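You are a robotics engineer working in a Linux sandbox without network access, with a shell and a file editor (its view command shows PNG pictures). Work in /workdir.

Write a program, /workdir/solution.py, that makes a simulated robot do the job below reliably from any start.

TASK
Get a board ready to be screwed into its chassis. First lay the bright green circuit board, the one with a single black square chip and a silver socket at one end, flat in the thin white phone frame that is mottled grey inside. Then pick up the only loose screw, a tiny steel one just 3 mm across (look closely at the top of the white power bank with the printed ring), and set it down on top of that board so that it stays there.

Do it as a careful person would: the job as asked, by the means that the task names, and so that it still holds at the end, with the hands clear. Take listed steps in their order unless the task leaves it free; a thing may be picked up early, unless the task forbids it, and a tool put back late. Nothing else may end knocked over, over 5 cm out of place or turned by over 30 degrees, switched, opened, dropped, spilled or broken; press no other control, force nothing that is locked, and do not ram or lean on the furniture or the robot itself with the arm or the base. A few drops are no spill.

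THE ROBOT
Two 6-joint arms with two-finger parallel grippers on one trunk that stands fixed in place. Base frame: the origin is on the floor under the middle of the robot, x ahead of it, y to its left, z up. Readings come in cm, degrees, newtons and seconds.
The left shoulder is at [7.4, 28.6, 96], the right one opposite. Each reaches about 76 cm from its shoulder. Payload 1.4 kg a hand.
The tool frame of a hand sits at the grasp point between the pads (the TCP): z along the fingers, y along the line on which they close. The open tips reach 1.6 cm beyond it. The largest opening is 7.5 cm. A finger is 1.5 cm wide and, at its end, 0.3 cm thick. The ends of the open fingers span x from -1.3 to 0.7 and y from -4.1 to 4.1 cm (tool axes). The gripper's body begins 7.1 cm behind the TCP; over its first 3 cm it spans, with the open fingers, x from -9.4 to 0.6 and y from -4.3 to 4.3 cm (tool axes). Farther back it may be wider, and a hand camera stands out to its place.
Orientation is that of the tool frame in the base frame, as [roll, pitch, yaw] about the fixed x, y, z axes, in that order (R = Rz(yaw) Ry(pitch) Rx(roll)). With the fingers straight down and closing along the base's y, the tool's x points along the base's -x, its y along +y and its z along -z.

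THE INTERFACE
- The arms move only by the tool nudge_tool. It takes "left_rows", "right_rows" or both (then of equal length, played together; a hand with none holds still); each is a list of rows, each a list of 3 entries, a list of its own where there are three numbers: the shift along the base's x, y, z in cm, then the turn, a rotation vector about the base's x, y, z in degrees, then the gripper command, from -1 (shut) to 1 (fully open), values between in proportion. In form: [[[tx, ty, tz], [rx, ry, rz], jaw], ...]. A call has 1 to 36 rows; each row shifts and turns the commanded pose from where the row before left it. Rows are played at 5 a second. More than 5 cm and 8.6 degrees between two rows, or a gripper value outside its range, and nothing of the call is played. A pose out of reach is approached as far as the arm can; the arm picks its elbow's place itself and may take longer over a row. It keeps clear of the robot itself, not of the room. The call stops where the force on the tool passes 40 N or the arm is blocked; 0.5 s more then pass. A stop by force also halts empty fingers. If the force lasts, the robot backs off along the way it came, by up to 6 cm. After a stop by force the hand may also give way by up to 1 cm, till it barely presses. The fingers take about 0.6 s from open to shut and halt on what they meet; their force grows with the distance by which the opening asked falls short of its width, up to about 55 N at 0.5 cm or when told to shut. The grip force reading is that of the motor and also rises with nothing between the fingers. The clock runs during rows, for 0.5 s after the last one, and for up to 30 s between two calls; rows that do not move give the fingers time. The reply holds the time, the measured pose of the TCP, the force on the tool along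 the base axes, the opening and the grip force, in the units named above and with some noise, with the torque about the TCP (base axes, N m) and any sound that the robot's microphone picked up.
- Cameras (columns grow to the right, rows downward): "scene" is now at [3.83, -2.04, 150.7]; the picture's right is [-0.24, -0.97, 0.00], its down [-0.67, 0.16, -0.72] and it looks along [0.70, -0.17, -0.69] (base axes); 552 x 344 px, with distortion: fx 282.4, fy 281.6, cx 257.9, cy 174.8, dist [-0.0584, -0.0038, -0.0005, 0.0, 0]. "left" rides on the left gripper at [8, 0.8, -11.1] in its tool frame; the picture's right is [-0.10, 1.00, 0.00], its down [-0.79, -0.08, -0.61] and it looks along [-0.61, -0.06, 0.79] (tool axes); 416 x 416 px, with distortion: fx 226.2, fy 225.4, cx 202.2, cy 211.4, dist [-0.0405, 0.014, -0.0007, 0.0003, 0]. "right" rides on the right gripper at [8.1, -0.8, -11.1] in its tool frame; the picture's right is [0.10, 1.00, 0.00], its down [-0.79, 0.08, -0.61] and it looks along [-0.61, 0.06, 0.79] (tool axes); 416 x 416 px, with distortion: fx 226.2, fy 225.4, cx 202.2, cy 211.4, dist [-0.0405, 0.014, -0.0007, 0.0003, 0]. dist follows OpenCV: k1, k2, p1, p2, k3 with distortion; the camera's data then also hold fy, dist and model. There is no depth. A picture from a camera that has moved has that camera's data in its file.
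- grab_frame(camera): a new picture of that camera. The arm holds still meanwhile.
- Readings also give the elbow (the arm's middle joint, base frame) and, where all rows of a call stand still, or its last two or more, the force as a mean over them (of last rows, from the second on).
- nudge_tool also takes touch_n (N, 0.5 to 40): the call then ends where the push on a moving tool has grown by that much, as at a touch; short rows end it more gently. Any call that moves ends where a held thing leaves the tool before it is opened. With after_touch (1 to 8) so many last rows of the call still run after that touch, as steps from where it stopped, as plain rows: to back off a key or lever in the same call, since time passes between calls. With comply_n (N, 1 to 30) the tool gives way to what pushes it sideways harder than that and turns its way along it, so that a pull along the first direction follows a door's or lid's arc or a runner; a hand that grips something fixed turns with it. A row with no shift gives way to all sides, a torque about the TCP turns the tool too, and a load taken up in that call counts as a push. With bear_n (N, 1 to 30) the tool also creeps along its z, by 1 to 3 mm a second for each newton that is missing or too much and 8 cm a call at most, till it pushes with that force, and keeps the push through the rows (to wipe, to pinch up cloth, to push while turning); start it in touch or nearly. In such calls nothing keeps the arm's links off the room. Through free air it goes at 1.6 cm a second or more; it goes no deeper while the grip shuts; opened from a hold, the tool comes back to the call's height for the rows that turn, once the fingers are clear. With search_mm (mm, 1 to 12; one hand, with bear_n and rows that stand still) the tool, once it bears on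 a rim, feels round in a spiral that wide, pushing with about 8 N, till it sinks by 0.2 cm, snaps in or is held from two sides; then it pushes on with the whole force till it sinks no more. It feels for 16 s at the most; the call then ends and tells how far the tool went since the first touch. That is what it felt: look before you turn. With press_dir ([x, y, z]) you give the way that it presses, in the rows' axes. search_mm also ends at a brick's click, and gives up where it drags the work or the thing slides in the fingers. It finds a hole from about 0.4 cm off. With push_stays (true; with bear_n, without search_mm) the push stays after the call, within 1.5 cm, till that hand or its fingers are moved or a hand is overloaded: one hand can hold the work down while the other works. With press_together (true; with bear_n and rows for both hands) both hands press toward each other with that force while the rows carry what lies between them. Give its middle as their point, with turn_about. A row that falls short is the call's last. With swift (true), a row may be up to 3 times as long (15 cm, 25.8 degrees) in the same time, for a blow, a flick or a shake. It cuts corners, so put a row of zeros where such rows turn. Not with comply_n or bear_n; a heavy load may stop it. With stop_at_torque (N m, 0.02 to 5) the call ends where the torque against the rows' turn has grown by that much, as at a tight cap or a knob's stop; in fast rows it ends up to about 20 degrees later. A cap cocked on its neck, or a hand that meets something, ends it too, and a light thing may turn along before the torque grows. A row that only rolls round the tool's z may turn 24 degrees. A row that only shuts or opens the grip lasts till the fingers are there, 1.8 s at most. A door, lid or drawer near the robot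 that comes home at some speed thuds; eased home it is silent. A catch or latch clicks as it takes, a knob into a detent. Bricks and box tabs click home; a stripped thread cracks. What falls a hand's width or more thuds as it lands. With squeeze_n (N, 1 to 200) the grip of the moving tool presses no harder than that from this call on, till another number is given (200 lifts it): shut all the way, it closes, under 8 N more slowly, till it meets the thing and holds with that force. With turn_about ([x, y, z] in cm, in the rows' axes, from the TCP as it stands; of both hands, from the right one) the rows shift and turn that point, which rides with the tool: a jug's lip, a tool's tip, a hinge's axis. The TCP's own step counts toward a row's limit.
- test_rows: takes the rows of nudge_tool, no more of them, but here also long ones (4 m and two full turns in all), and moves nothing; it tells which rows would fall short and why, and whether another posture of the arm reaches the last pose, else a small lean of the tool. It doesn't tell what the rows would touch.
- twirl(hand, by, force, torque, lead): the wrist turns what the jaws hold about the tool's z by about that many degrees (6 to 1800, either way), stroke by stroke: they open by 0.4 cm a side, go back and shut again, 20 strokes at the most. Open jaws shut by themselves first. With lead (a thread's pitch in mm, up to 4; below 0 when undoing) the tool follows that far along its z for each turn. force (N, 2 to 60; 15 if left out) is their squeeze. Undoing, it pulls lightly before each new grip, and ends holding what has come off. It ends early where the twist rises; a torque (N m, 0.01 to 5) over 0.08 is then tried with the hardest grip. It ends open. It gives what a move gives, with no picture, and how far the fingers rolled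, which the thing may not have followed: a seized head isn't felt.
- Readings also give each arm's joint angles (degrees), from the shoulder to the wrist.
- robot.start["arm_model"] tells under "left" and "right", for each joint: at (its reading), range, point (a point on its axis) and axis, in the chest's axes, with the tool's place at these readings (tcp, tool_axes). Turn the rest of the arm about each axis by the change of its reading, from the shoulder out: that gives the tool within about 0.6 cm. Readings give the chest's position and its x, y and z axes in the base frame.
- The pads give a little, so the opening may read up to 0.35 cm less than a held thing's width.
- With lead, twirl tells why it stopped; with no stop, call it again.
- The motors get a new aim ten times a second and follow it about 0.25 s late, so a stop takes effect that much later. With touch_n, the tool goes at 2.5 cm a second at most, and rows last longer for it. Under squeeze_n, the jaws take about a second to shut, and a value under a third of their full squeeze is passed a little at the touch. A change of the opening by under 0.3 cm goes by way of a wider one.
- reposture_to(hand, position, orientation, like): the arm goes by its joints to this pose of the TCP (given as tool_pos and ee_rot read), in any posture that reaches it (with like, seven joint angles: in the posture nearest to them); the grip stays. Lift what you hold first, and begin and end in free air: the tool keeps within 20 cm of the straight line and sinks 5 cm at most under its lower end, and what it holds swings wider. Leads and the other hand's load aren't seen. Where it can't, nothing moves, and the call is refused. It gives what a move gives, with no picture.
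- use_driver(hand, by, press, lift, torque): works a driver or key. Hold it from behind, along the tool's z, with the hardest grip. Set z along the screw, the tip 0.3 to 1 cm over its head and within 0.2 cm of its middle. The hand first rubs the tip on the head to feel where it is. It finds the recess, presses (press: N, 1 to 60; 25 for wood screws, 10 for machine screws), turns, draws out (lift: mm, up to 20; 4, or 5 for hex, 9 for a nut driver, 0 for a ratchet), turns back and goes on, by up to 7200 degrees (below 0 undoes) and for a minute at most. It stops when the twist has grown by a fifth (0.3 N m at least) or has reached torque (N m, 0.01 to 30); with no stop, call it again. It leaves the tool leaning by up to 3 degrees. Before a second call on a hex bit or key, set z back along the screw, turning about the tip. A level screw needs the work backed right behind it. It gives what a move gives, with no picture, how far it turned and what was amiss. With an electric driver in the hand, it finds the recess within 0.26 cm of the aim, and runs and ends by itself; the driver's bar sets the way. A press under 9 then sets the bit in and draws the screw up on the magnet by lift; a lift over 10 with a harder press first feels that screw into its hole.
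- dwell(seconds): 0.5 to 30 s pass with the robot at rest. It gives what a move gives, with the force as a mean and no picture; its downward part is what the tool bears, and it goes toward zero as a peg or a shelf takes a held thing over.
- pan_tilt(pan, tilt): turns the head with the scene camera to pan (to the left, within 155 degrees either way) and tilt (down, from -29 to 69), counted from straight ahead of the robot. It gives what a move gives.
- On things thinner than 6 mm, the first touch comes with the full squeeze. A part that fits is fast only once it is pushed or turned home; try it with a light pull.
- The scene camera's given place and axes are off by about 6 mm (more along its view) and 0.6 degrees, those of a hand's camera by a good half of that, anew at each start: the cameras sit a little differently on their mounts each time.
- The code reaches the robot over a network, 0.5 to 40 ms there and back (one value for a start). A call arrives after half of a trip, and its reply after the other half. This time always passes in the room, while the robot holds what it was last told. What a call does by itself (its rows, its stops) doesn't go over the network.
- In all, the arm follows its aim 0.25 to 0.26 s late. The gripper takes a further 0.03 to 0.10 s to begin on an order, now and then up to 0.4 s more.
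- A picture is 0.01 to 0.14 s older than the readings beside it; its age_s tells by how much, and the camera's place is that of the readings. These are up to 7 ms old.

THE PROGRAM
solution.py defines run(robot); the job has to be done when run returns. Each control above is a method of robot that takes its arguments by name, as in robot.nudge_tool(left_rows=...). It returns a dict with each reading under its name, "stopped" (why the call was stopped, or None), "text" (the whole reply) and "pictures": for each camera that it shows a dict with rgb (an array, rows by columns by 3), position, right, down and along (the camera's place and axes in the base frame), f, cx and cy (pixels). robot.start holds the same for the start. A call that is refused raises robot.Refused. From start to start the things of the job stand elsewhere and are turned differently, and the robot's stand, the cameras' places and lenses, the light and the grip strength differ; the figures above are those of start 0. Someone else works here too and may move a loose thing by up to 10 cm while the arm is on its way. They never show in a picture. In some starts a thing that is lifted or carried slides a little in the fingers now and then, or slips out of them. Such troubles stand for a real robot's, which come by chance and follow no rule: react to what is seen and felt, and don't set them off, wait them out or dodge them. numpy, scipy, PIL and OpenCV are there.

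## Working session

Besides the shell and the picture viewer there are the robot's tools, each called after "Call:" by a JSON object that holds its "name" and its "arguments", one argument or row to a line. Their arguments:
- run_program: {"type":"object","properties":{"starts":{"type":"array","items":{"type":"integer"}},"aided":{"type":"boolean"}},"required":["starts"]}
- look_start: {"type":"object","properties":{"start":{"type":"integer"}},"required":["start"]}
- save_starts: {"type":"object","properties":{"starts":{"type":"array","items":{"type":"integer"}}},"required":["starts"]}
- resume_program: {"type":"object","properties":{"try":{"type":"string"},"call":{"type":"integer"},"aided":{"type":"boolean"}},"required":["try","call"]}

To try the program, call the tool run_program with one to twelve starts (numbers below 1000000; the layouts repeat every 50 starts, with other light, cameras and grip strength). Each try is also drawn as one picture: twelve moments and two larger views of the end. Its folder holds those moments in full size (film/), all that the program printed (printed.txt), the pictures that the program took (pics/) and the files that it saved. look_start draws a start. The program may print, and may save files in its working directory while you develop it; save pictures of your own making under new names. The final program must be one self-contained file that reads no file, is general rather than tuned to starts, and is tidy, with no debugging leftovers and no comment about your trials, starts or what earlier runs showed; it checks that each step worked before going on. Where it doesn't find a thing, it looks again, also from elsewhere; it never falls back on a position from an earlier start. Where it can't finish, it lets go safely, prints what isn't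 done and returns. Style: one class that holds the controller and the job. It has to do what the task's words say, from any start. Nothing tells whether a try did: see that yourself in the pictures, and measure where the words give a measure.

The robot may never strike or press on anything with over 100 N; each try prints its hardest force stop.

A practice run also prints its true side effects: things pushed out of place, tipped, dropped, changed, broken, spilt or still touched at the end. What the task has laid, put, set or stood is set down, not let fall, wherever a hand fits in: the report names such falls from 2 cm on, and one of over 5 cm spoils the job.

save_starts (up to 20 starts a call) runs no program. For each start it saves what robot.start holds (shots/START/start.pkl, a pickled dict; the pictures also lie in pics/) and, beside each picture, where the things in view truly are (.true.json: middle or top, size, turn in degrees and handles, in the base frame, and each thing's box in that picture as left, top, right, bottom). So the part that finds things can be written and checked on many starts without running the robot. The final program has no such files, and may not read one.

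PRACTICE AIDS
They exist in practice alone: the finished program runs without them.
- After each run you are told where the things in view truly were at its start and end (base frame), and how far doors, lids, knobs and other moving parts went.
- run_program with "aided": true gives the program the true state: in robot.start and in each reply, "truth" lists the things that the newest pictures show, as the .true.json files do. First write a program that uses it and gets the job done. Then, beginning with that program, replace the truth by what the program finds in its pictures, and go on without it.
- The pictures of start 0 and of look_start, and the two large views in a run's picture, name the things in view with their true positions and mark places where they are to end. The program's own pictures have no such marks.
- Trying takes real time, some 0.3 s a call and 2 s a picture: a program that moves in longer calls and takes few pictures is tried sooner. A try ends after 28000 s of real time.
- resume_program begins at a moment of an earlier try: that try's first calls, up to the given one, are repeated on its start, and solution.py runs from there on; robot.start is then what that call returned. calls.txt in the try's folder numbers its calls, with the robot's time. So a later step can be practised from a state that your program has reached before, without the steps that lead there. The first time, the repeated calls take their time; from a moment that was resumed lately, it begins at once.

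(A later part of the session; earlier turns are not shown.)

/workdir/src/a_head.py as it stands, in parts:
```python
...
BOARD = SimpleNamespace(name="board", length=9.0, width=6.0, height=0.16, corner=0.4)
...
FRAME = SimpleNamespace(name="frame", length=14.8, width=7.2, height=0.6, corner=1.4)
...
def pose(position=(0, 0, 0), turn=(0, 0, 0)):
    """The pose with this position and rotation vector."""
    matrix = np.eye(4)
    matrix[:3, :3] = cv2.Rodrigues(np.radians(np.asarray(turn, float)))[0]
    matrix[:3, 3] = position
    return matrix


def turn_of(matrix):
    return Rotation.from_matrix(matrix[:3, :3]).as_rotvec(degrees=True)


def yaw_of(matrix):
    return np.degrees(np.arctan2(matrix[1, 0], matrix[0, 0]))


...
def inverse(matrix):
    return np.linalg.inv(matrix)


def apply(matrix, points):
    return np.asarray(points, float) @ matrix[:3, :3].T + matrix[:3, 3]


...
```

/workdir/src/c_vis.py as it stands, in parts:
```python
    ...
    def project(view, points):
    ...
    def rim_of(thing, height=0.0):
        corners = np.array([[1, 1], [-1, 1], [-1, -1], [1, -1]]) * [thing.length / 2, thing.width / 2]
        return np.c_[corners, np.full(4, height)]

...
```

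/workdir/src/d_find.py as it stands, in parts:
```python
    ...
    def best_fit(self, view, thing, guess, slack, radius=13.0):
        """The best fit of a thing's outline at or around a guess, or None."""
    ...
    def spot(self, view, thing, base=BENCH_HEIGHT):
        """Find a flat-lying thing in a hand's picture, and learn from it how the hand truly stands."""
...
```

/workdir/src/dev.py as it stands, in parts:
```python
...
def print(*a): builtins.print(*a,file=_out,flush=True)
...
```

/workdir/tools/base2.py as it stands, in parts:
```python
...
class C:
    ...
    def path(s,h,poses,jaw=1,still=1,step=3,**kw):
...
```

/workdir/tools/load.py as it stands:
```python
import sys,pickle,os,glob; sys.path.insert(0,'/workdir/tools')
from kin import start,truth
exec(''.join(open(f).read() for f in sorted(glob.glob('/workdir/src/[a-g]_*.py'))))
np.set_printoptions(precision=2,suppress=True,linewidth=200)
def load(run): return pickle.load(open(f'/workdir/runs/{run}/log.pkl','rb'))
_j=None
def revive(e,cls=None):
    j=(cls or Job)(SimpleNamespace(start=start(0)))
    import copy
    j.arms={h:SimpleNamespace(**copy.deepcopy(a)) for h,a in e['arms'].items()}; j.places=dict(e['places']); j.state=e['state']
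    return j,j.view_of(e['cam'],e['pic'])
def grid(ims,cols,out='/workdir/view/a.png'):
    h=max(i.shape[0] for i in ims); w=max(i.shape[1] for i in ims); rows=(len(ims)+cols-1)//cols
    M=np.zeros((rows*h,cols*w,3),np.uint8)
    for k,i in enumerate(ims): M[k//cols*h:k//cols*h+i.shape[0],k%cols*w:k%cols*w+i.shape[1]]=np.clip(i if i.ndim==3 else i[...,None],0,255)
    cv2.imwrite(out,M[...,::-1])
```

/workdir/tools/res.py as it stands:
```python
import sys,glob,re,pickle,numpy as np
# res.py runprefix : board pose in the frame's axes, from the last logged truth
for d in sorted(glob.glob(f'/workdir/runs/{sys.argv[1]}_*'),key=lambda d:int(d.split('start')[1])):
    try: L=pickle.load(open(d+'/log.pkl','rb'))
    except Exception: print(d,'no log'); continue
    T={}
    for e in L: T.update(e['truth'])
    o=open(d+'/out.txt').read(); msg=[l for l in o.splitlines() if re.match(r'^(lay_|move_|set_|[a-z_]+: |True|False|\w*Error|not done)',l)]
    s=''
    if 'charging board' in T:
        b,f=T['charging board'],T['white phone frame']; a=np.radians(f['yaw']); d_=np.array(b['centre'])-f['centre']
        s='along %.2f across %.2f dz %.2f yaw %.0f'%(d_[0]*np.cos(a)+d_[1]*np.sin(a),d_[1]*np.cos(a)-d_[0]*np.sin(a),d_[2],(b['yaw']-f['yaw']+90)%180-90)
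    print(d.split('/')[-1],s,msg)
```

Call:
{"name": "run_program", "arguments": {
  "starts": [0,2,8,10,12,34],
  "aided": true
}}

```text
start 0: the program ran to its end; ended at 180 s after 97 calls; force stops 0; side effects: none; picture: runs/021_start0/film.png
truly, at the start (base frame, cm): charging board middle [44.2, -21.7, 76.3], turned -178.0 degrees; white phone frame middle [68.2, -15.0, 76.3], turned 47.0 degrees; wireless power bank middle [52.9, 10.0, 76.9], turned 0.0 degrees; power bank button middle [55.4, 1.9, 77.9], slid to -0.0 (shut 0.0, open 0.2)
truly, at the end (base frame, cm): charging board middle [68.4, -15.1, 76.9], turned -133.0 degrees; white phone frame middle [68.2, -15.0, 76.3], turned 47.0 degrees; wireless power bank middle [52.9, 10.0, 76.9], turned 0.0 degrees
truly, parts that move: power bank button slides from 0 (shut) to 2 (open) mm: -0 at the start, -0 to -0 on the way, -0 at the end; hot plate dial turns from -50 (shut) to 50 (open) degrees: -50 at the start, -50 to -50 on the way, -50 at the end; charger lid turns from 0 (shut) to 105 (open) degrees: -0 at the start, -0 to -0 on the way, -0 at the end; charger power button slides from 0 (shut) to 2 (open) mm: -0 at the start, -0 to -0 on the way, -0 at the end; hot plate power button slides from 0 (shut) to 2 (open) mm: -0 at the start, -0 to -0 on the way, -0 at the end

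start 2: the program ran to its end; ended at 258 s after 151 calls; force stops 0; side effects: none; picture: runs/021_start2/film.png
truly, at the start (base frame, cm): charging board middle [43.8, -22.4, 76.3], turned 109.0 degrees; white phone frame middle [56.0, -8.0, 76.3], turned 145.0 degrees; power bank button middle [55.4, 6.9, 77.9], slid to -0.0 (shut 0.0, open 0.2); wireless power bank middle [52.9, 15.0, 76.9], turned 0.0 degrees
truly, at the end (base frame, cm): charging board middle [56.1, -7.6, 76.9], turned 145.0 degrees; white phone frame middle [56.1, -8.0, 76.3], turned 145.0 degrees; wireless power bank middle [52.9, 15.0, 76.9], turned 0.0 degrees
truly, parts that move: power bank button slides from 0 (shut) to 2 (open) mm: -0 at the start, -0 to -0 on the way, -0 at the end; hot plate dial turns from -50 (shut) to 50 (open) degrees: -50 at the start, -50 to -50 on the way, -50 at the end; charger lid turns from 0 (shut) to 105 (open) degrees: -0 at the start, -0 to -0 on the way, -0 at the end; charger power button slides from 0 (shut) to 2 (open) mm: -0 at the start, -0 to -0 on the way, -0 at the end; hot plate power button slides from 0 (shut) to 2 (open) mm: -0 at the start, -0 to -0 on the way, -0 at the end

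start 8: the program ran to its end; ended at 301 s after 175 calls; force stops 0; side effects: none; picture: runs/021_start8/film.png
truly, at the start (base frame, cm): charging board middle [40.8, -30.0, 76.3], turned -30.0 degrees; white phone frame middle [43.8, -10.6, 76.3], turned 44.0 degrees; wireless power bank middle [47.9, 10.0, 76.9], turned 0.0 degrees; power bank button middle [50.4, 1.9, 77.9], slid to -0.0 (shut 0.0, open 0.2); red opened phone middle [68.5, 2.0, 76.4], turned -90.0 degrees
truly, at the end (base frame, cm): charging board middle [43.1, -28.8, 76.3], turned -30.0 degrees; white phone frame middle [43.8, -10.6, 76.3], turned 44.0 degrees; wireless power bank middle [47.9, 10.0, 76.9], turned 0.0 degrees
truly, parts that move: power bank button slides from 0 (shut) to 2 (open) mm: -0 at the start, -0 to -0 on the way, -0 at the end; hot plate dial turns from -50 (shut) to 50 (open) degrees: -50 at the start, -50 to -50 on the way, -50 at the end; charger lid turns from 0 (shut) to 105 (open) degrees: -0 at the start, -0 to -0 on the way, -0 at the end; hot plate power button slides from 0 (shut) to 2 (open) mm: -0 at the start, -0 to -0 on the way, -0 at the end

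start 10: the program ran to its end; ended at 175 s after 83 calls; force stops 0; side effects: none; picture: runs/021_start10/film.png
truly, at the start (base frame, cm): charging board middle [42.5, -17.8, 76.3], turned 171.0 degrees; white phone frame middle [69.4, -8.6, 76.3], turned -107.0 degrees; wireless power bank middle [52.9, 15.0, 76.9], turned 0.0 degrees; power bank button middle [55.4, 6.9, 77.9], slid to -0.0 (shut 0.0, open 0.2)
truly, at the end (base frame, cm): charging board middle [69.2, -8.7, 76.9], turned -107.0 degrees; white phone frame middle [69.4, -8.6, 76.3], turned -107.0 degrees; wireless power bank middle [52.9, 15.0, 76.9], turned 0.0 degrees
truly, parts that move: power bank button slides from 0 (shut) to 2 (open) mm: -0 at the start, -0 to -0 on the way, -0 at the end; hot plate dial turns from -50 (shut) to 50 (open) degrees: -50 at the start, -50 to -50 on the way, -50 at the end; charger lid turns from 0 (shut) to 105 (open) degrees: -0 at the start, -0 to -0 on the way, -0 at the end; hot plate power button slides from 0 (shut) to 2 (open) mm: -0 at the start, -0 to -0 on the way, -0 at the end; charger power button slides from 0 (shut) to 2 (open) mm: -0 at the start, -0 to -0 on the way, -0 at the end

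start 12: the program ran to its end; ended at 147 s after 83 calls; force stops 0; side effects: none; picture: runs/021_start12/film.png
truly, at the start (base frame, cm): charging board middle [52.3, -21.3, 76.3], turned 74.0 degrees; white phone frame middle [68.0, -17.9, 76.3], turned 133.0 degrees; wireless power bank middle [52.9, 10.0, 76.9], turned 0.0 degrees; power bank button middle [55.4, 1.9, 77.9], slid to -0.0 (shut 0.0, open 0.2)
truly, at the end (base frame, cm): charging board middle [67.7, -18.2, 76.9], turned 135.0 degrees; white phone frame middle [68.0, -17.9, 76.3], turned 133.0 degrees; wireless power bank middle [52.9, 10.0, 76.9], turned 0.0 degrees
truly, parts that move: power bank button slides from 0 (shut) to 2 (open) mm: -0 at the start, -0 to -0 on the way, -0 at the end; hot plate dial turns from -50 (shut) to 50 (open) degrees: -50 at the start, -50 to -50 on the way, -50 at the end; charger lid turns from 0 (shut) to 105 (open) degrees: -0 at the start, -0 to -0 on the way, -0 at the end; charger power button slides from 0 (shut) to 2 (open) mm: -0 at the start, -0 to -0 on the way, -0 at the end; hot plate power button slides from 0 (shut) to 2 (open) mm: -0 at the start, -0 to -0 on the way, -0 at the end

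start 34: the program ran to its end; ended at 345 s after 184 calls; force stops 0; side effects: none; picture: runs/021_start34/film.png
truly, at the start (base frame, cm): charging board middle [45.4, -20.0, 76.3], turned 54.0 degrees; white phone frame middle [59.3, -0.8, 76.3], turned -165.0 degrees; power bank button middle [45.4, 11.9, 77.9], slid to -0.0 (shut 0.0, open 0.2); wireless power bank middle [42.9, 20.0, 76.9], turned 0.0 degrees; red opened phone middle [63.5, 12.0, 76.4], turned -90.0 degrees
truly, at the end (base frame, cm): charging board middle [49.6, -8.1, 76.6], turned 48.0 degrees; white phone frame middle [59.4, -0.7, 76.3], turned -165.0 degrees; wireless power bank middle [42.9, 20.0, 76.9], turned 0.0 degrees; power bank button middle [45.4, 11.9, 77.9], slid to -0.0 (shut 0.0, open 0.2)
truly, parts that move: power bank button slides from 0 (shut) to 2 (open) mm: -0 at the start, -0 to -0 on the way, -0 at the end; hot plate dial turns from -50 (shut) to 50 (open) degrees: -50 at the start, -50 to -50 on the way, -50 at the end; hot plate power button slides from 0 (shut) to 2 (open) mm: -0 at the start, -0 to -0 on the way, -0 at the end; charger lid turns from 0 (shut) to 105 (open) degrees: -0 at the start, -0 to -0 on the way, -0 at the end; alcohol spray bottle trigger turns from 0 (shut) to 20 (open) degrees: -0 at the start, -0 to -0 on the way, -0 at the end
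```

```bash
cd /workdir && python3 tools/res.py 021; cut -c1-230 runs/021_start0/out.txt | sed -n 1,60p
```

```text
021_start0 along 0.06 across -0.21 dz 0.60 yaw 0 ["lay_board: the right hand's camera doesn't find the frame", 'True']
021_start2 along 0.23 across -0.33 dz 0.60 yaw 0 ['lay_board: the right hand stopped: stopped in row 9 (right hand): the held thing left the tool; the commanded pose is now the measured one', 'lay_board: the right hand stopped: stopped in row 7 (right hand): the held thing left the tool; the commanded pose is now the measured one', 'lay_board: the right hand stopped: stopped in row 9 (right hand): the held thing left the tool; the commanded pose is now the measured one', 'lay_board: the right hand stopped: stopped in row 7 (right hand): the held thing left the tool; the commanded pose is now the measured one', 'True']
021_start8 along 1.00 across -0.83 dz 3.70 yaw -1 ["lay_board: the right hand's camera doesn't find the frame", "lay_board: the right hand's camera doesn't find the frame", "lay_board: the right hand's camera doesn't find the frame", 'lay_board: the right hand stopped: stopped in row 2 (right hand): the held thing left the tool; the commanded pose is now the measured one', "lay_board: the right hand's camera doesn't find the frame", 'False']
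021_start10 along 0.15 across -0.16 dz 0.60 yaw 0 ["lay_board: the board isn't to be made out between the fingers", "lay_board: the board isn't to be made out between the fingers", 'True']
021_start12 along -0.01 across 0.42 dz 0.60 yaw 2 ['lay_board: the fingers missed the board', "lay_board: the board doesn't lie flat within the frame", 'True']
021_start34 along -0.71 across -0.33 dz 4.30 yaw 1 ["lay_board: the right hand's camera doesn't find the frame", 'lay_board: the right hand stopped: stopped in row 12 (right hand): the held thing left the tool; the commanded pose is now the measured one', 'lay_board: the frame is out of reach with this grip', "lay_board: the right hand's camera doesn't find the frame", "lay_board: the right hand's camera doesn't find the frame", 'False']
    jaw 0.0 l true [27.    3.89 95.67] lag [0.02 0.01 0.  ] [ 0.  -0.   0.1] F [0.73, -0.67, 0.39] op 0.0 0.0  5.8
    jaw 7.5 l true [27.    3.89 95.67] lag [0.02 0.01 0.  ] [ 0.  -0.   0.1] F [0.15, -0.19, 0.19] op 7.5 0.1  7.5
    jaw 0.0 r true [ 34.   -25.75  92.28] lag [0.01 0.   0.01] [ 0.1 -0.1 -0.1] F [0.08, -0.15, -0.08] op 0.0 41.8  13.1
    jaw 7.5 r true [ 34.   -25.77  92.28] lag [ 0.01 -0.02  0.01] [ 0.1 -0.1 -0.1] F [-0.04, -0.07, -0.05] op 7.44 0.0  14.7
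  look#0 scene t=21 board[44.2, -21.7, 76.3]/-178.0/0
survey {'power bank': (array([53.35,  9.95, 76.  ]), 91), 'frame': (array([ 68.75, -15.25,  76.  ]), 48), 'board': (array([ 44.7, -21.8,  76. ]), -178)}
    seated False [-21.03  13.38   0.  ] 134.30890607490022
plan right w 1.0 [3.8  0.   0.56] face 180 lean 42 2.2s
  look#1 right t=30 board[44.2, -21.7, 76.3]/-178.0/0
    spot frame [ 68.72 -14.25  76.  ] 47.4 err [-0.27  2.21  0.   -0.6 ] q [13.1 58.6 46.9 40.4 90.  -0.1]
plan right w 1.0 [3.8  0.   0.56] face 180 lean 42 2.2s
    jaw 3.2 r true [ 64.92 -16.31  84.69] lag [-0.14 -0.19  0.38] [-0.1 -0.1 -0. ] F [-5.51, -1.73, -0.22] op 3.13 0.1  36.5
  look#2 right t=41 board[44.2, -21.7, 76.3]/-178.0/0
    spot board [ 44.44 -21.18  76.  ] -177.6 err [-0.41  1.4   0.   -0.74] q [ 16.5   1.8 143.9  -8.5  99.8  10.7]
  look#3 right t=43 board[44.2, -21.7, 76.3]/-178.0/0
    spot board [ 44.38 -21.15  76.  ] -177.7 err [-0.67  1.46  0.   -0.74] q [ 17.7  11.9 148.  -27.8 100.3  11.5]
    poised r true [ 41.31 -21.01  77.89] lag [0.09 0.09 0.13] [ 0.2 -0.1  0.2] F [-2.4, 0.5, 1.6] op 3.13 0.1  47.0
    trace z-floor/aim-floor 0.77/0.50 0.49/0.25 0.32/0.00 0.30/-0.25 0.33/-0.50 0.30/-0.75 0.37/-0.08
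    down r true [ 41.06 -21.09  76.43] lag [0.3  0.08 0.45] [ 0.3 -0.8 -0. ] F [-1.2, -0.2, 3.3] op 3.13 0.1  53.8
    poised r true [ 40.8  -21.25  77.5 ] lag [-0.04  0.02 -0.26] [-0.1  0.4  0.1] F [0.5, 0.2, -0.2] op 3.13 0.0  57.3
    trace z-floor/aim-floor 0.63/0.50 0.46/0.25 0.16/0.00 0.15/-0.16 0.13/-0.31 0.13/-0.46 0.11/-0.61 0.11/-0.76 0.09/-0.91 0.15/-0.28
    down r true [ 40.18 -21.52  76.21] lag [0.22 0.06 0.43] [ 0.3 -0.6  0.1] F [-3.3, -0.1, 6.4] op 3.13 0.0  67.0
    poised r true [ 41.09 -21.21  77.41] lag [-0.07 -0.11 -0.35] [-0.1  0.6  0.3] F [0.6, 1.6, -2.2] op 3.13 0.0  70.5
    trace z-floor/aim-floor 0.66/0.50 0.39/0.25 0.22/0.00 0.19/-0.22 0.18/-0.42 0.15/-0.60 0.19/-0.75 0.17/-0.93 0.23/-0.21
    down r true [ 41.17 -21.18  76.29] lag [0.46 0.11 0.44] [ 0.1 -1.1 -0.1] F [-3.0, -1.3, 4.3] op 3.13 0.1  79.2
    landed miss [ 0.59  0.12 -0.27] [ 0.1 -1.  -0. ] r true [ 41.17 -21.18  76.29] lag [0.46 0.11 0.44] [ 0.1 -1.1 -0.1] F [-3.0, -1.3, 4.3] op 3.13 0.1  79.2
  look#4 right t=79 board[45.3, -21.5, 76.3]/-178.0/0
    jaw 0.0 r true [ 41.16 -21.2   76.26] lag [0.45 0.09 0.41] [ 0.2 -1.1  0. ] F [-2.01, -0.38, 3.01] op 0.9 18.8  81.8
    seat (0.0, [180, 0, 0]) grip [3.8  0.   0.56] [ 64.51  -0.   168.04]
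  look#5 right t=88 board[69.9, -13.8, 80.3]/-133.0/2
    spot frame [ 68.82 -14.39  76.  ] 46.6 err [ 1.85  1.2   0.   -0.85] q [  6.9  60.4  58.   22.1  64.5 -32.4]
    seat (0.0, [180, 0, 0]) grip [ 4.53 -0.01  0.42] [ -65.61    0.58 -167.24]
  look#6 right t=89 board[69.0, -14.5, 78.4]/-133.0/2
lay_board: the right hand's camera doesn't find the frame
    poised r true [ 41.82 -21.06  77.42] lag [ 0.02 -0.06 -0.03] [ 0.2  0.1 -0.1] F [-0.4, 0.2, 0.8] op 0.9 18.7  97.5
    trace z-floor/aim-floor 0.04/0.00 0.02/-0.15 0.01/-0.30 -0.00/-0.45
    down r true [ 41.35 -21.16  76.25] lag [0.37 0.1  0.45] [ 0.4 -1.   0. ] F [-3.1, -1.1, 3.2] op 0.9 19.0  101.6
    landed miss [ 0.19  0.04 -0.  ] [ 0.2 -0.3  0. ] r true [ 41.35 -21.16  76.25] lag [0.37 0.1  0.45] [ 0.4 -1.   0. ] F [-3.1, -1.1, 3.2] op 0.9 19.0  101.6
    jaw 2.4 r true [ 41.38 -21.13  76.3 ] lag [0.4  0.13 0.5 ] [ 0.4 -1.  -0.1] F [0.03, 0.13, -0.16] op 2.39 0.1  103.3
    jaw 7.5 r true [ 26.96 -41.88  92.67] lag [-0.04  0.12 -0.33] [ 0.2  0.6 -0.1] F [-0.77, 0.96, -1.56] op 7.47 0.0  113.4
  look#7 scene t=114 board[45.6, -21.5, 76.3]/-178.0/0
survey {'power bank': (array([53.35,  9.95, 76.  ]), 91), 'frame': (array([ 68.75, -15.25,  76.  ]), 48), 'board': (array([ 46.1, -21.8,  76. ]), -178)}
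    seated False [-20.13  12.28   0.  ] 134.13762914648134
plan right w 1.0 [3.8  0.   0.56] face 180 lean 42 1.9s
  look#8 right t=122 board[45.6, -21.5, 76.3]/-178.0/0
    spot frame [ 68.71 -14.33  76.  ] 47.3 err [-0.37  1.98  0.   -0.62] q [13.7 57.8 46.5 40.7 92.  -0.9]
plan right w 1.0 [3.8  0.   0.56] face 180 lean 42 1.8s
    jaw 3.2 r true [ 65.24 -16.28  85.61] lag [ 0.18 -0.16  0.48] [ 0.  -0.3  0.1] F [-2.04, -0.76, 0.49] op 3.25 0.0  128.4
  look#9 right t=133 board[45.6, -21.5, 76.3]/-178.0/0
    spot board [ 45.86 -21.03  76.  ] -177.7 err [-0.42  1.46  0.   -0.74] q [ 15.6   4.7 139.6  -6.3  98.9  10.3]
  look#10 right t=135 board[45.6, -21.5, 76.3]/-178.0/0
    spot board [ 45.82 -21.01  76.  ] -177.7 err [-0.6   1.5   0.   -0.75] q [ 17.   14.2 144.6 -26.4  99.6  11. ]
    poised r true [ 42.6  -20.98  77.71] lag [ 0.11  0.   -0.05] [0.1 0.  0.3] F [1.0, 0.0, 0.3] op 3.25 0.0  142.1
    trace z-floor/aim-floor 0.67/0.50 0.47/0.25 0.31/0.00 0.33/-0.25 0.31/-0.50 0.29/-0.75 0.35/-0.10
    down r true [ 42.34 -21.04  76.41] lag [0.33 0.06 0.45] [ 0.3 -0.8 -0.1] F [-0.1, -0.3, 1.7] op 3.25 0.1  148.9
    landed miss [ 0.32  0.13 -0.15] [ 0.2 -0.4  0.2] r true [ 42.34 -21.04  76.41] lag [0.33 0.06 0.45] [ 0.3 -0.8 -0.1] F [-0.1, -0.3, 1.7] op 3.25 0.1  148.9
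  look#11 right t=149 board[46.0, -21.4, 76.3]/-178.0/0
    jaw 0.0 r true [ 42.46 -21.03  76.43] lag [0.46 0.07 0.48] [ 0.3 -1.  -0.1] F [-1.7, -0.7, 2.35] op 0.9 31.2  151.8
    seat (0.0, [180, 0, 0]) grip [3.8  0.   0.56] [ 64.51  -0.   168.04]
  look#12 right t=158 board[69.6, -14.5, 80.2]/-133.0/3
```

```bash
cd /workdir && cut -c1-230 runs/021_start8/out.txt | sed -n 5,32p; echo; cut -c1-230 runs/021_start34/out.txt | sed -n 5,40p
```

```text
  look#0 scene t=21 board[40.8, -30.0, 76.3]/-30.0/0
survey {'power bank': (array([49.85, 10.3 , 76.  ]), 90), 'frame': (array([ 45.3, -10.7,  76. ]), 44), 'board': (array([ 41.9, -30.2,  76. ]), -31)}
    seated False [-15.95 -11.72   0.  ] -74.71998567330242
plan right w 1.0 [3.8  0.   0.22] face -0 lean 6 0.0s
  look#1 right t=26 board[40.8, -30.0, 76.3]/-30.0/0
    spot frame [43.77 -9.6  76.  ] 42.8 err [-0.76  2.84  0.   -0.39] q [26.  38.9 75.3 55.7 89.9 -0.2]
plan right w 1.0 [3.8  0.   0.22] face -0 lean 6 0.0s
    jaw 3.2 r true [ 45.19 -10.86  85.57] lag [-0.03 -0.13  0.23] [ 0.1 -0.   0. ] F [-3.41, -2.01, -0.11] op 3.27 0.1  30.1
  look#2 right t=34 board[40.8, -30.0, 76.3]/-30.0/0
    spot board [ 41.17 -30.25  76.  ] -31.6 err [ 0.85  2.77  0.   -0.17] q [-4.9 32.3 92.6 47.6 91.7 25.3]
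  look#3 right t=35 board[40.8, -30.0, 76.3]/-30.0/0
    spot board [ 41.19 -29.99  76.  ] -31.6 err [ 0.93  2.95  0.   -0.23] q [ -4.6  32.6 100.7  33.4  93.   26.5]
    poised r true [ 45.18 -31.95  77.64] lag [0.11 0.08 0.22] [ 0.  -0.4  0.1] F [0.1, 0.8, 1.1] op 3.27 0.0  39.1
    trace z-floor/aim-floor 0.86/0.50 0.63/0.25 0.35/0.00 0.27/-0.25 0.23/-0.50 0.21/-0.73 0.20/-0.94 0.27/-0.20
    down r true [ 44.32 -31.92  75.99] lag [0.22 0.02 0.47] [ 0.  -0.7  0. ] F [-1.7, 0.6, 2.9] op 3.27 0.1  46.9
    landed miss [-0.11  0.06 -0.23] [0.1 0.6 0. ] r true [ 44.32 -31.92  75.99] lag [0.22 0.02 0.47] [ 0.  -0.7  0. ] F [-1.7, 0.6, 2.9] op 3.27 0.1  46.9
  look#4 right t=47 board[40.8, -30.0, 76.3]/-30.0/0
    jaw 0.0 r true [ 44.35 -31.92  76.  ] lag [0.25 0.02 0.48] [ 0.1 -0.7  0. ] F [-1.11, 0.19, 2.43] op 0.94 11.2  49.7
    seat (0.0, [0, 0, 0]) grip [3.8  0.   0.22] [ 0. -6.  0.]
  look#5 right t=56 board[45.5, -10.1, 79.7]/44.0/7
    spot frame [43.58 -9.26 76.  ] 43.0 err [-0.74  2.83  0.   -0.41] q [ 30.3  49.6  69.5  47.8  89.7 -11.9]
    seat (0.0, [0, 0, 0]) grip [3.65 0.   0.19] [-0.45 -2.67 -0.09]
  look#6 right t=57 board[44.8, -10.0, 79.1]/44.0/3
lay_board: the right hand's camera doesn't find the frame
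    poised r true [ 45.12 -32.02  77.4 ] lag [ 0.12 -0.05  0.2 ] [-0.1 -0.4 -0. ] F [-1.5, 0.8, 1.2] op 0.92 11.2  64.5
    trace z-floor/aim-floor 0.43/0.00 0.25/-0.25 0.13/-0.50 0.02/-0.65 -0.00/-0.80
    down r true [ 44.44 -31.97  76.  ] lag [ 0.49 -0.08  0.8 ] [-0.3 -1.1 -0. ] F [-1.8, -0.2, 2.2] op 0.92 10.7  69.5
    landed miss [ 0.1  -0.05  0.  ] [-0.2  0.1 -0. ] r true [ 44.44 -31.97  76.  ] lag [ 0.49 -0.08  0.8 ] [-0.3 -1.1 -0. ] F [-1.8, -0.2, 2.2] op 0.92 10.7  69.5

  look#0 scene t=22 board[45.4, -20.0, 76.3]/54.0/0
survey {'power bank': (array([43.9 , 19.75, 76.  ]), 92), 'frame': (array([60.35, -0.9 , 76.  ]), 15), 'board': (array([ 46.1, -20.4,  76. ]), 54)}
    seated False [-18.8  -15.16   0.  ] 39.015091752895046
plan right w 1.0 [3.8  0.   0.56] face -0 lean 42 2.3s
  look#1 right t=31 board[45.4, -20.0, 76.3]/54.0/0
    spot frame [59.75 -1.13 76.  ] 13.5 err [-1.39 -3.41  0.    0.21] q [28.2 56.7 48.4 44.9 89.9 -0.2]
plan right w 1.0 [3.8  0.   0.56] face -0 lean 42 2.0s
    jaw 3.2 r true [57.48 -2.41 85.49] lag [-0.05  0.    0.13] [ 0.2 -0.  -0.1] F [-1.09, -0.58, 0.13] op 3.29 0.1  37.0
  look#2 right t=40 board[45.4, -20.0, 76.3]/54.0/0
    spot board [ 45.3 -20.1  76. ] 52.8 err [-1.85 -3.03  0.    0.14] q [  7.8  26.4 109.7  15.4  59.9 -36.5]
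  look#3 right t=42 board[41.2, -15.2, 76.3]/55.0/0
    spot board [ 41.23 -14.92  76.  ] 53.7 err [-1.74 -3.25  0.    0.41] q [  8.   29.1 117.   -1.4  59.9 -35.2]
  look#4 right t=44 board[40.4, -14.3, 76.3]/55.0/0
    spot board [ 40.36 -14.27  76.  ] 53.7 err [-1.21 -3.55  0.    0.35] q [ 17.3  26.9 125.3  -9.6  64.2 -27.4]
  look#5 right t=45 board[40.4, -14.3, 76.3]/55.0/0
    spot board [ 40.31 -14.21  76.  ] 53.8 err [-1.16 -3.59  0.    0.36] q [ 18.7  25.6 127.  -10.5  65.2 -26. ]
    poised r true [ 43.17 -10.9   78.03] lag [0.04 0.04 0.27] [ 0.2 -0.  -0. ] F [-0.4, -0.1, 0.6] op 3.29 0.1  48.7
    trace z-floor/aim-floor 1.06/0.50 0.70/0.25 0.53/0.00 0.50/-0.25 0.46/-0.50 0.46/-0.75 0.50/0.02
    down r true [ 42.9  -10.87  76.56] lag [0.23 0.16 0.48] [ 0.3 -0.7  0.1] F [-0.7, -1.6, 2.2] op 3.29 0.0  55.7
    poised r true [ 42.57 -11.21  77.53] lag [-0.3  -0.06 -0.23] [-0.1  0.8  0.1] F [0.6, 0.0, -2.0] op 3.29 0.0  59.0
    trace z-floor/aim-floor 0.97/0.50 0.63/0.25 0.55/0.00 0.48/-0.25 0.47/-0.50 0.46/-0.75 0.54/0.03
    down r true [ 42.48 -11.11  76.6 ] lag [0.2  0.15 0.51] [ 0.2 -0.6  0.1] F [-1.2, -0.5, 0.4] op 3.29 0.1  66.1
    landed miss [-0.07  0.03  0.04] [ 0.4 -0.4  0.4] r true [ 42.48 -11.11  76.6 ] lag [0.2  0.15 0.51] [ 0.2 -0.6  0.1] F [-1.2, -0.5, 0.4] op 3.29 0.1  66.1
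  look#6 right t=66 board[41.1, -13.9, 76.3]/55.0/0
    jaw 0.0 r true [ 42.48 -11.1   76.6 ] lag [0.19 0.16 0.51] [ 0.3 -0.5  0.2] F [-1.67, -0.3, 1.13] op 0.88 36.4  68.9
    seat (np.float64(3.832181315031436), [0, -1.2, 0]) grip [3.8  0.   0.56] [  0. -42.   0.]
  look#7 right t=75 board[59.8, -1.0, 80.5]/18.0/2
lay_board: the right hand's camera doesn't find the frame
    poised r true [ 43.04 -10.89  78.07] lag [-0.02  0.01  0.28] [-0.  -0.  -0.2] F [-1.1, 0.6, 1.9] op 0.88 36.7  83.0
    trace z-floor/aim-floor 0.47/0.00 0.19/-0.25 0.02/-0.44 -0.03/-0.59
    down r true [ 42.47 -11.11  76.57] lag [0.23 0.07 0.56] [ 0.2 -0.7 -0.1] F [-0.8, 0.6, 1.8] op 0.88 36.9  87.2
    landed miss [-0.01 -0.01 -0.03] [-0.   0.1 -0.1] r true [ 42.47 -11.11  76.57] lag [0.23 0.07 0.56] [ 0.2 -0.7 -0.1] F [-0.8, 0.6, 1.8] op 0.88 36.9  87.2
    jaw 2.4 r true [ 42.48 -11.11  76.57] lag [0.24 0.08 0.56] [ 0.4 -0.7 -0.2] F [-1.99, -0.52, 2.21] op 2.38 0.2  88.5
    jaw 7.5 r true [ 26.87 -41.68  92.98] lag [-0.13  0.32 -0.02] [ 0.4  0.4 -0.1] F [-0.89, 0.57, -1.38] op 7.46 0.0  98.1
  look#8 scene t=99 board[40.7, -13.6, 76.3]/58.0/0
survey {'power bank': (array([43.9 , 19.75, 76.  ]), 92), 'frame': (array([60.35, -0.9 , 76.  ]), 15), 'board': (array([ 41.55, -13.75,  76.  ]), 58)}
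```

```bash
cd /workdir && grep -E "plan|jaw 0.0|lay_board|landed|seat \(|TEXT" runs/021_start2/out.txt | cut -c1-200 | sed -n 3,50p; echo; grep -E "plan|jaw 0.0|lay_board|landed|seat|look" runs/021_start12/out.txt | cut -c1-200 | sed -n 3,40p;  echo; grep -E "plan|jaw 0.0|lay_board|landed|look" runs/021_start10/out.txt | cut -c1-200 | sed -n 3,16p
```

```text
plan right w 1.35 [3.8  0.   0.35] face -90 lean 18 0.5s
plan right w 1.35 [3.8  0.   0.35] face -90 lean 18 0.1s
    landed miss [-0.15  0.09 -0.31] [-0.1  0.7  0.2] r true [ 42.5  -17.61  76.03] lag [0.2  0.11 0.48] [ 0.2 -0.6  0.1] F [-4.1, -1.4, 3.0] op 3.61 0.1  52.7
    jaw 0.0 r true [ 42.57 -17.59  76.04] lag [0.26 0.13 0.49] [ 0.1 -0.7  0.1] F [-2.61, -1.06, 2.58] op 1.33 14.6  55.5
    seat (0.0, [0, 0, 0]) grip [3.8  0.   0.35] [-14.13 -14.13 -89.19]
    TEXT ['stopped in row 9 (right hand): the held thing left the tool; the commanded pose is now the measured one']
lay_board: the right hand stopped: stopped in row 9 (right hand): the held thing left the tool; the commanded pose is now the measured one
plan right w 1.35 [3.8  0.   0.35] face -90 lean 18 0.3s
plan right w 1.35 [3.8  0.   0.35] face -90 lean 18 0.1s
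    landed miss [-0.1  -0.12 -0.24] [-0.   0.1 -0.4] r true [ 47.76 -13.59  76.1 ] lag [0.26 0.02 0.55] [ 0.3 -0.7 -0.1] F [2.0, 1.2, 1.9] op 3.61 0.0  95.6
    jaw 0.0 r true [ 47.8  -13.57  76.12] lag [0.29 0.03 0.57] [ 0.2 -0.8 -0.1] F [0.85, 0.42, 1.12] op 1.33 15.8  98.4
    TEXT ['stopped in row 7 (right hand): the held thing left the tool; the commanded pose is now the measured one']
lay_board: the right hand stopped: stopped in row 7 (right hand): the held thing left the tool; the commanded pose is now the measured one
plan right w 1.35 [3.8  0.   0.35] face -90 lean 18 0.3s
plan right w 1.35 [3.8  0.   0.35] face -90 lean 18 0.1s
    landed miss [-0.14 -0.06 -0.26] [-0.1  0.1 -0. ] r true [ 48.17 -13.22  76.09] lag [0.22 0.11 0.58] [ 0.2 -0.7 -0. ] F [2.8, 1.7, 0.5] op 3.59 0.1  138.3
    jaw 0.0 r true [ 48.27 -13.17  76.1 ] lag [0.31 0.16 0.59] [ 0.2 -0.9  0. ] F [0.88, 0.52, 2.02] op 1.33 15.5  141.1
    seat (0.0, [0, 0, 0]) grip [3.8  0.   0.35] [-14.13 -14.13 -89.19]
    TEXT ['stopped in row 9 (right hand): the held thing left the tool; the commanded pose is now the measured one']
lay_board: the right hand stopped: stopped in row 9 (right hand): the held thing left the tool; the commanded pose is now the measured one
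plan right w 1.35 [3.8  0.   0.35] face -90 lean 18 0.3s
plan right w 1.35 [3.8  0.   0.35] face -90 lean 18 0.1s
    landed miss [ 0.01 -0.02 -0.19] [ 0.   0.1 -0.3] r true [52.13 -9.45 76.13] lag [0.24 0.04 0.62] [ 0.3 -0.7 -0.1] F [2.9, 0.4, 1.1] op 3.59 0.0  184.9
    jaw 0.0 r true [52.16 -9.38 76.16] lag [0.26 0.11 0.64] [ 0.5 -0.9 -0.1] F [0.43, 0.2, 1.02] op 1.33 15.0  187.8
    TEXT ['stopped in row 7 (right hand): the held thing left the tool; the commanded pose is now the measured one']
lay_board: the right hand stopped: stopped in row 7 (right hand): the held thing left the tool; the commanded pose is now the measured one
plan right w 1.35 [3.8  0.   0.35] face -90 lean 18 0.2s
plan right w 1.35 [3.8  0.   0.35] face -90 lean 18 0.1s
    landed miss [ 0.03 -0.23 -0.23] [-0.2  0.5 -0.2] r true [52.62 -8.94 76.39] lag [ 0.22 -0.03  0.68] [ 0.2 -0.5 -0.1] F [-4.6, -1.6, 0.7] op 3.61 0.0  229.8
    jaw 0.0 r true [52.66 -8.89 76.38] lag [0.26 0.03 0.68] [ 0.2 -0.6 -0.1] F [-1.5, -0.4, 1.1] op 1.33 14.0  232.6
    seat (0.0, [0, 0, 0]) grip [3.8  0.   0.35] [-14.13 -14.13 -89.19]
    seat (0.0, [0, 0, 0]) grip [ 3.86 -0.05  0.38] [-13.78 -13.15 -89.31]
    seat (0.0, [0, 0, 0]) grip [ 3.87 -0.01  0.44] [-13.29 -13.08 -89.19]
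    landed miss [-0.01  0.05  0.02] [-0.   0.1  0. ] r true [52.88 -3.61 77.06] lag [0.16 0.14 0.67] [ 0.3 -0.6  0. ] F [-2.0, -0.6, 0.5] op 1.33 14.3  245.5

  look#0 scene t=21 board[52.3, -21.3, 76.3]/74.0/0
    seated False [ 8.42 14.03  0.  ] -59.79035645547165
plan right w 1.35 [3.8  0.   0.56] face -90 lean 42 1.3s
  look#1 right t=29 board[52.3, -21.3, 76.3]/74.0/0
plan right w 1.35 [3.8  0.   0.56] face -90 lean 42 1.5s
  look#2 right t=37 board[52.3, -21.3, 76.3]/74.0/0
  look#3 right t=39 board[52.3, -21.3, 76.3]/74.0/0
    landed miss [-0.17 -0.    0.01] [-0.2 -0.5 -0.2] r true [ 53.61 -17.83  76.57] lag [0.26 0.03 0.57] [ 0.2 -0.7 -0.1] F [0.2, 0.2, 1.6] op 3.48 0.0  62.5
  look#4 right t=62 board[52.9, -21.3, 76.3]/73.0/0
    jaw 0.0 r true [ 53.74 -17.86  76.59] lag [0.4  0.   0.59] [ 0.1 -1.3 -0.1] F [-0.85, -0.49, 1.38] op 0.0 13.8  65.5
lay_board: the fingers missed the board
  look#5 scene t=77 board[53.1, -21.1, 76.3]/74.0/0
    seated False [ 6.57 15.09  0.  ] -59.436943469922085
plan right w 1.35 [3.8  0.   0.56] face -90 lean 42 1.5s
  look#6 right t=84 board[53.1, -21.1, 76.3]/74.0/0
plan right w 1.35 [3.8  0.   0.56] face -90 lean 42 1.4s
  look#7 right t=92 board[53.1, -21.1, 76.3]/74.0/0
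  look#8 right t=94 board[53.1, -21.1, 76.3]/74.0/0
    landed miss [ 0.38 -0.08  0.04] [ 0.2 -0.7 -0.2] r true [ 55.04 -17.76  76.61] lag [0.3  0.09 0.58] [ 0.3 -0.8  0. ] F [-6.3, -1.6, 1.7] op 3.6 0.1  105.4
  look#9 right t=105 board[53.4, -21.1, 76.3]/73.0/0
    jaw 0.0 r true [ 55.06 -17.86  76.6 ] lag [ 0.31 -0.01  0.58] [ 0.2 -0.7 -0.1] F [-3.16, -0.95, 1.76] op 1.33 15.1  108.2
    seat (np.float64(0.5705279041479727), [0, 0, 0]) grip [3.8  0.   0.56] [-32.85 -32.85 -85.58]
  look#10 right t=113 board[69.2, -17.0, 80.2]/132.0/3
    seat (0.0, [0, 0, 0]) grip [3.76 0.18 0.75] [-31.42 -34.23 -84.96]
  look#11 right t=115 board[68.3, -18.1, 78.6]/134.0/1
    seat (0.0, [0, 0, 0]) grip [3.84 0.21 0.65] [-32.66 -33.97 -84.26]
  look#12 right t=116 board[67.9, -18.1, 78.0]/134.0/1
    seat (0.0, [0, 0, 0]) grip [3.87 0.24 0.62] [-32.85 -33.86 -83.94]
    landed miss [-0.04 -0.07 -0.08] [-0.1  0.2 -0.1] r true [ 65.24 -15.74  77.14] lag [ 0.11 -0.05  0.45] [-0.1 -0.3 -0.1] F [-2.9, -0.9, 1.0] op 1.33 14.5  123.6
  look#13 right t=129 board[67.7, -18.2, 76.9]/135.0/0
    seated False [-0.04  0.71  0.6 ] 0.837066429796088
lay_board: the board doesn't lie flat within the frame
  look#14 scene t=138 board[67.7, -18.2, 76.9]/135.0/0
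  look#15 right t=142 board[67.7, -18.2, 76.9]/135.0/0
    seated True [-0.03  0.68  0.6 ] 0.9407044293186106

  look#0 scene t=22 board[42.5, -17.8, 76.3]/171.0/0
plan right w 1.0 [3.8  0.   0.56] face 180 lean 42 4.4s
  look#1 right t=32 board[42.5, -17.8, 76.3]/171.0/0
plan right w 1.0 [3.8  0.   0.51] face 180 lean 36 2.4s
  look#2 right t=43 board[42.5, -17.8, 76.3]/171.0/0
  look#3 right t=45 board[42.5, -17.8, 76.3]/171.0/0
    landed miss [-0.01 -0.02 -0.37] [-0.2  0.4 -0.1] r true [ 38.78 -16.95  76.14] lag [0.21 0.09 0.41] [ 0.2 -0.6 -0.1] F [-3.6, -0.8, 4.1] op 3.16 0.0  57.2
  look#4 right t=57 board[41.8, -17.7, 78.3]/170.0/35
lay_board: the board isn't to be made out between the fingers
  look#5 scene t=67 board[42.7, -17.7, 76.3]/171.0/0
plan right w 1.0 [3.8  0.   0.56] face 180 lean 42 3.9s
  look#6 right t=78 board[42.7, -17.7, 76.3]/171.0/0
plan right w 1.0 [3.8  0.   0.51] face 180 lean 36 2.7s
  look#7 right t=89 board[42.7, -17.7, 76.3]/171.0/0
```

```bash
cd /workdir && for s in 0 2 8 10 12 34; do echo $s; grep -E "trace" runs/021_start$s/out.txt | cut -c28-200 | awk 'NR<=9'; done
```

```text
0
 0.77/0.50 0.49/0.25 0.32/0.00 0.30/-0.25 0.33/-0.50 0.30/-0.75 0.37/-0.08
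 0.63/0.50 0.46/0.25 0.16/0.00 0.15/-0.16 0.13/-0.31 0.13/-0.46 0.11/-0.61 0.11/-0.76 0.09/-0.91 0.15/-0.28
 0.66/0.50 0.39/0.25 0.22/0.00 0.19/-0.22 0.18/-0.42 0.15/-0.60 0.19/-0.75 0.17/-0.93 0.23/-0.21
 0.04/0.00 0.02/-0.15 0.01/-0.30 -0.00/-0.45
 0.67/0.50 0.47/0.25 0.31/0.00 0.33/-0.25 0.31/-0.50 0.29/-0.75 0.35/-0.10
 0.32/-0.10 0.36/-0.35 -0.15/-0.60
2
 0.74/0.50 0.41/0.25 0.28/0.00 0.23/-0.25 0.21/-0.48 0.18/-0.69 0.11/-0.87 0.11/-1.02 0.19/-0.30
 1.27/0.50 1.18/0.25 0.75/0.00 0.44/-0.25 0.40/-0.50 0.21/-0.75 0.18/-0.96 0.17/-1.15 0.26/-0.29
 1.02/0.50 0.74/0.25 0.69/0.00 0.37/-0.25 0.20/-0.50 0.18/-0.70 0.16/-0.88 0.14/-1.05 0.24/-0.33
 1.73/0.50 1.40/0.25 1.14/0.00 0.80/-0.25 0.61/-0.50 0.33/-0.75 0.26/-1.00 0.22/-1.25 0.31/-0.31
 1.01/0.50 0.97/0.25 0.88/0.00 0.41/-0.25 0.22/-0.50 0.21/-0.72 0.17/-0.92 0.14/-1.09 0.13/-1.24 0.27/-0.41
 0.54/-0.10 0.55/-0.35 0.01/-0.60 -0.08/-0.75
8
 0.86/0.50 0.63/0.25 0.35/0.00 0.27/-0.25 0.23/-0.50 0.21/-0.73 0.20/-0.94 0.27/-0.20
 0.43/0.00 0.25/-0.25 0.13/-0.50 0.02/-0.65 -0.00/-0.80
 0.80/0.50 0.66/0.25 0.30/0.00 0.26/-0.25 0.23/-0.50 0.20/-0.73 0.15/-0.93 0.23/-0.26
 0.56/0.00 0.49/-0.25 0.11/-0.50 0.04/-0.65 0.02/-0.80 0.01/-0.95 -0.00/-1.10
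 0.78/0.50 0.53/0.25 0.30/0.00 0.25/-0.25 0.23/-0.50 0.20/-0.73 0.18/-0.93 0.26/-0.22
 0.40/0.00 0.18/-0.25 0.02/-0.43 0.02/-0.58 -0.02/-0.73
 0.75/0.50 0.50/0.25 0.31/0.00 0.24/-0.25 0.22/-0.49 0.19/-0.72 0.17/-0.91 0.24/-0.23
 0.91/0.50 0.66/0.25 0.44/0.00 0.28/-0.25 0.25/-0.50 0.21/-0.75 0.18/-0.96 0.27/-0.24
 0.25/0.00 0.17/-0.25 0.00/-0.42 -0.02/-0.57
10
 0.67/0.50 0.37/0.25 0.36/0.00 0.34/-0.25 0.14/-0.50 0.12/-0.65 0.11/-0.80 0.09/-0.95 0.13/-0.28
 0.88/0.50 0.66/0.25 0.39/0.00 0.31/-0.25 0.26/-0.50 0.11/-0.75 0.07/-0.90 0.12/-0.30
 0.86/0.50 0.54/0.25 0.38/0.00 0.37/-0.25 0.29/-0.50 0.28/-0.75 0.35/-0.09
 -0.32/-0.10
12
 1.02/0.50 0.91/0.25 0.59/0.00 0.55/-0.25 0.55/-0.50 0.50/-0.75 0.48/-1.00 0.53/-0.04
 1.01/0.50 0.70/0.25 0.54/0.00 0.52/-0.25 0.50/-0.50 0.46/-0.75 0.46/-1.00 0.51/-0.05
 0.96/0.50 0.69/0.25 0.54/0.00 0.53/-0.25 0.52/-0.50 0.50/-0.75 0.49/-1.00 0.55/-0.03
 0.23/-0.10 0.06/-0.33 0.05/-0.48 -0.18/-0.63
34
 1.06/0.50 0.70/0.25 0.53/0.00 0.50/-0.25 0.46/-0.50 0.46/-0.75 0.50/0.02
 0.97/0.50 0.63/0.25 0.55/0.00 0.48/-0.25 0.47/-0.50 0.46/-0.75 0.54/0.03
 0.47/0.00 0.19/-0.25 0.02/-0.44 -0.03/-0.59
 0.94/0.50 0.56/0.25 0.55/0.00 0.53/-0.25 0.50/-0.50 0.49/-0.75 0.56/0.05
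 1.50/0.50 1.29/0.25 0.95/0.00 0.65/-0.25 0.48/-0.50 0.42/-0.75 0.42/-1.00 0.48/-0.13
 0.92/0.00 0.72/-0.25 0.55/-0.50 0.36/-0.75 0.05/-1.00 -0.01/-1.15
 1.43/0.50 1.30/0.25 0.86/0.00 0.88/-0.25 0.40/-0.50 0.42/-0.75 0.38/-1.00 0.42/-0.17
 0.94/0.00 0.66/-0.25 0.49/-0.50 0.26/-0.75 0.17/-1.00 -0.03/-1.17
 1.49/0.50 1.29/0.25 1.01/0.00 0.87/-0.25 0.52/-0.50 0.50/-0.75 0.49/-1.00 0.55/-0.05
```

```bash
cd /workdir && cat > /tmp/s2.py <<'E'
exec(open('/workdir/tools/load.py').read())
ims=[]
for run in sorted(os.listdir('runs')):
  if run<'016' or not os.path.exists(f'runs/{run}/log.pkl'): continue
  for k,e in enumerate(load(run)):
    if e['cam']=='scene' or 'charging board' not in e['truth'] or 'white phone frame' not in e['truth']: continue
    b,f=e['truth']['charging board'],e['truth']['white phone frame']
    if e['arms'][e['cam']]['load'] is not None or b['centre'][2]!=76.9 or e['state'][e['cam']+'_tool_pos'][2]<82: continue
    j,v=revive(e)
    try: j.spot(v,FRAME)
    except RuntimeError: print(run,k,'nofit'); continue
    P=lambda t: pose(np.array(t['centre'])-[0,0,.3],(0,0,t['yaw']))
    F=j.places['frame']; F=F@pose(turn=(0,0,180*round((f['yaw']-yaw_of(F))/180)))
    g=F@inverse(P(f))@P(b)
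    r=j.best_fit(v,BOARD,g,(6,.5),0)
    eye=v.camera[:3,3]; ray=r.pose[:3,3]-eye; p=eye+ray*(76.6-eye[2])/ray[2]
    print(run,k,'eye',apply(inverse(F),eye),'err in frame',F[:3,:3].T@(p-g[:3,3]),'dz %.2f'%(r.pose[2,3]-76.6),turn_of(inverse(g)@r.pose))
    if run in('021_start12','021_start0','017_start10') and len(ims)<3:
        c=j.project(v,F[:3,3]).astype(int); s=4
        im=cv2.resize(v.rgb,None,fx=s,fy=s,interpolation=cv2.INTER_CUBIC).copy()
        for h,col in ((0,(255,0,0)),(.6,(0,0,255))):
            pts=np.concatenate([np.linspace(a,b,30) for a,b in zip(j.rim_of(FRAME,h),np.roll(j.rim_of(FRAME,h),1,0))])
            for q in j.project(v,apply(F,pts)): cv2.circle(im,tuple(int(x) for x in (q+.5)*s),1,col,-1)
        ims.append(im[max(0,c[1]-85)*s:(c[1]+65)*s,max(0,c[0]-110)*s:(c[0]+110)*s])
grid(ims,2)
E
python3 /tmp/s2.py
```

```text
016_start10 8 eye [ 10.71 -16.13  12.78] err in frame [ 0.1  -0.21 -0.  ] dz -0.11 [ 1.96 -0.08 -0.57]
016_start7 8 eye [-8.67 16.44 12.58] err in frame [ 0.01  0.07 -0.  ] dz -0.21 [0.1  0.42 0.06]
017_start0 9 eye [-14.     8.65  15.76] err in frame [-0.1  -0.04 -0.  ] dz -0.07 [-0.1   0.37  0.12]
017_start10 9 eye [ 11.35 -14.8   13.35] err in frame [ 0.23 -0.02 -0.  ] dz -0.26 [-0.35  0.58  1.57]
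017_start19 10 eye [  4.5  -16.33  15.27] err in frame [-0.01 -0.06 -0.  ] dz -0.11 [-0.26  0.5   0.73]
021_start0 14 eye [-15.09   8.63  14.1 ] err in frame [-0.11  0.04 -0.  ] dz -0.03 [-0.15  0.28  0.25]
021_start10 17 eye [ 11.09 -15.29  13.52] err in frame [ 0.16 -0.05 -0.  ] dz -0.24 [-0.86  0.62  0.97]
021_start12 13 eye [ 8.01 16.4  13.37] err in frame [-0.03  0.28 -0.  ] dz -0.19 [-2.18  0.21 -1.12]
021_start12 15 eye [ 7.7  16.46 14.94] err in frame [-0.02  0.25 -0.  ] dz -0.24 [-2.19  0.24 -1.05]
021_start2 29 eye [ 5.1  11.78 17.92] err in frame [-0.05  0.23 -0.  ] dz -0.18 [-0.83 -0.74  0.71]
```

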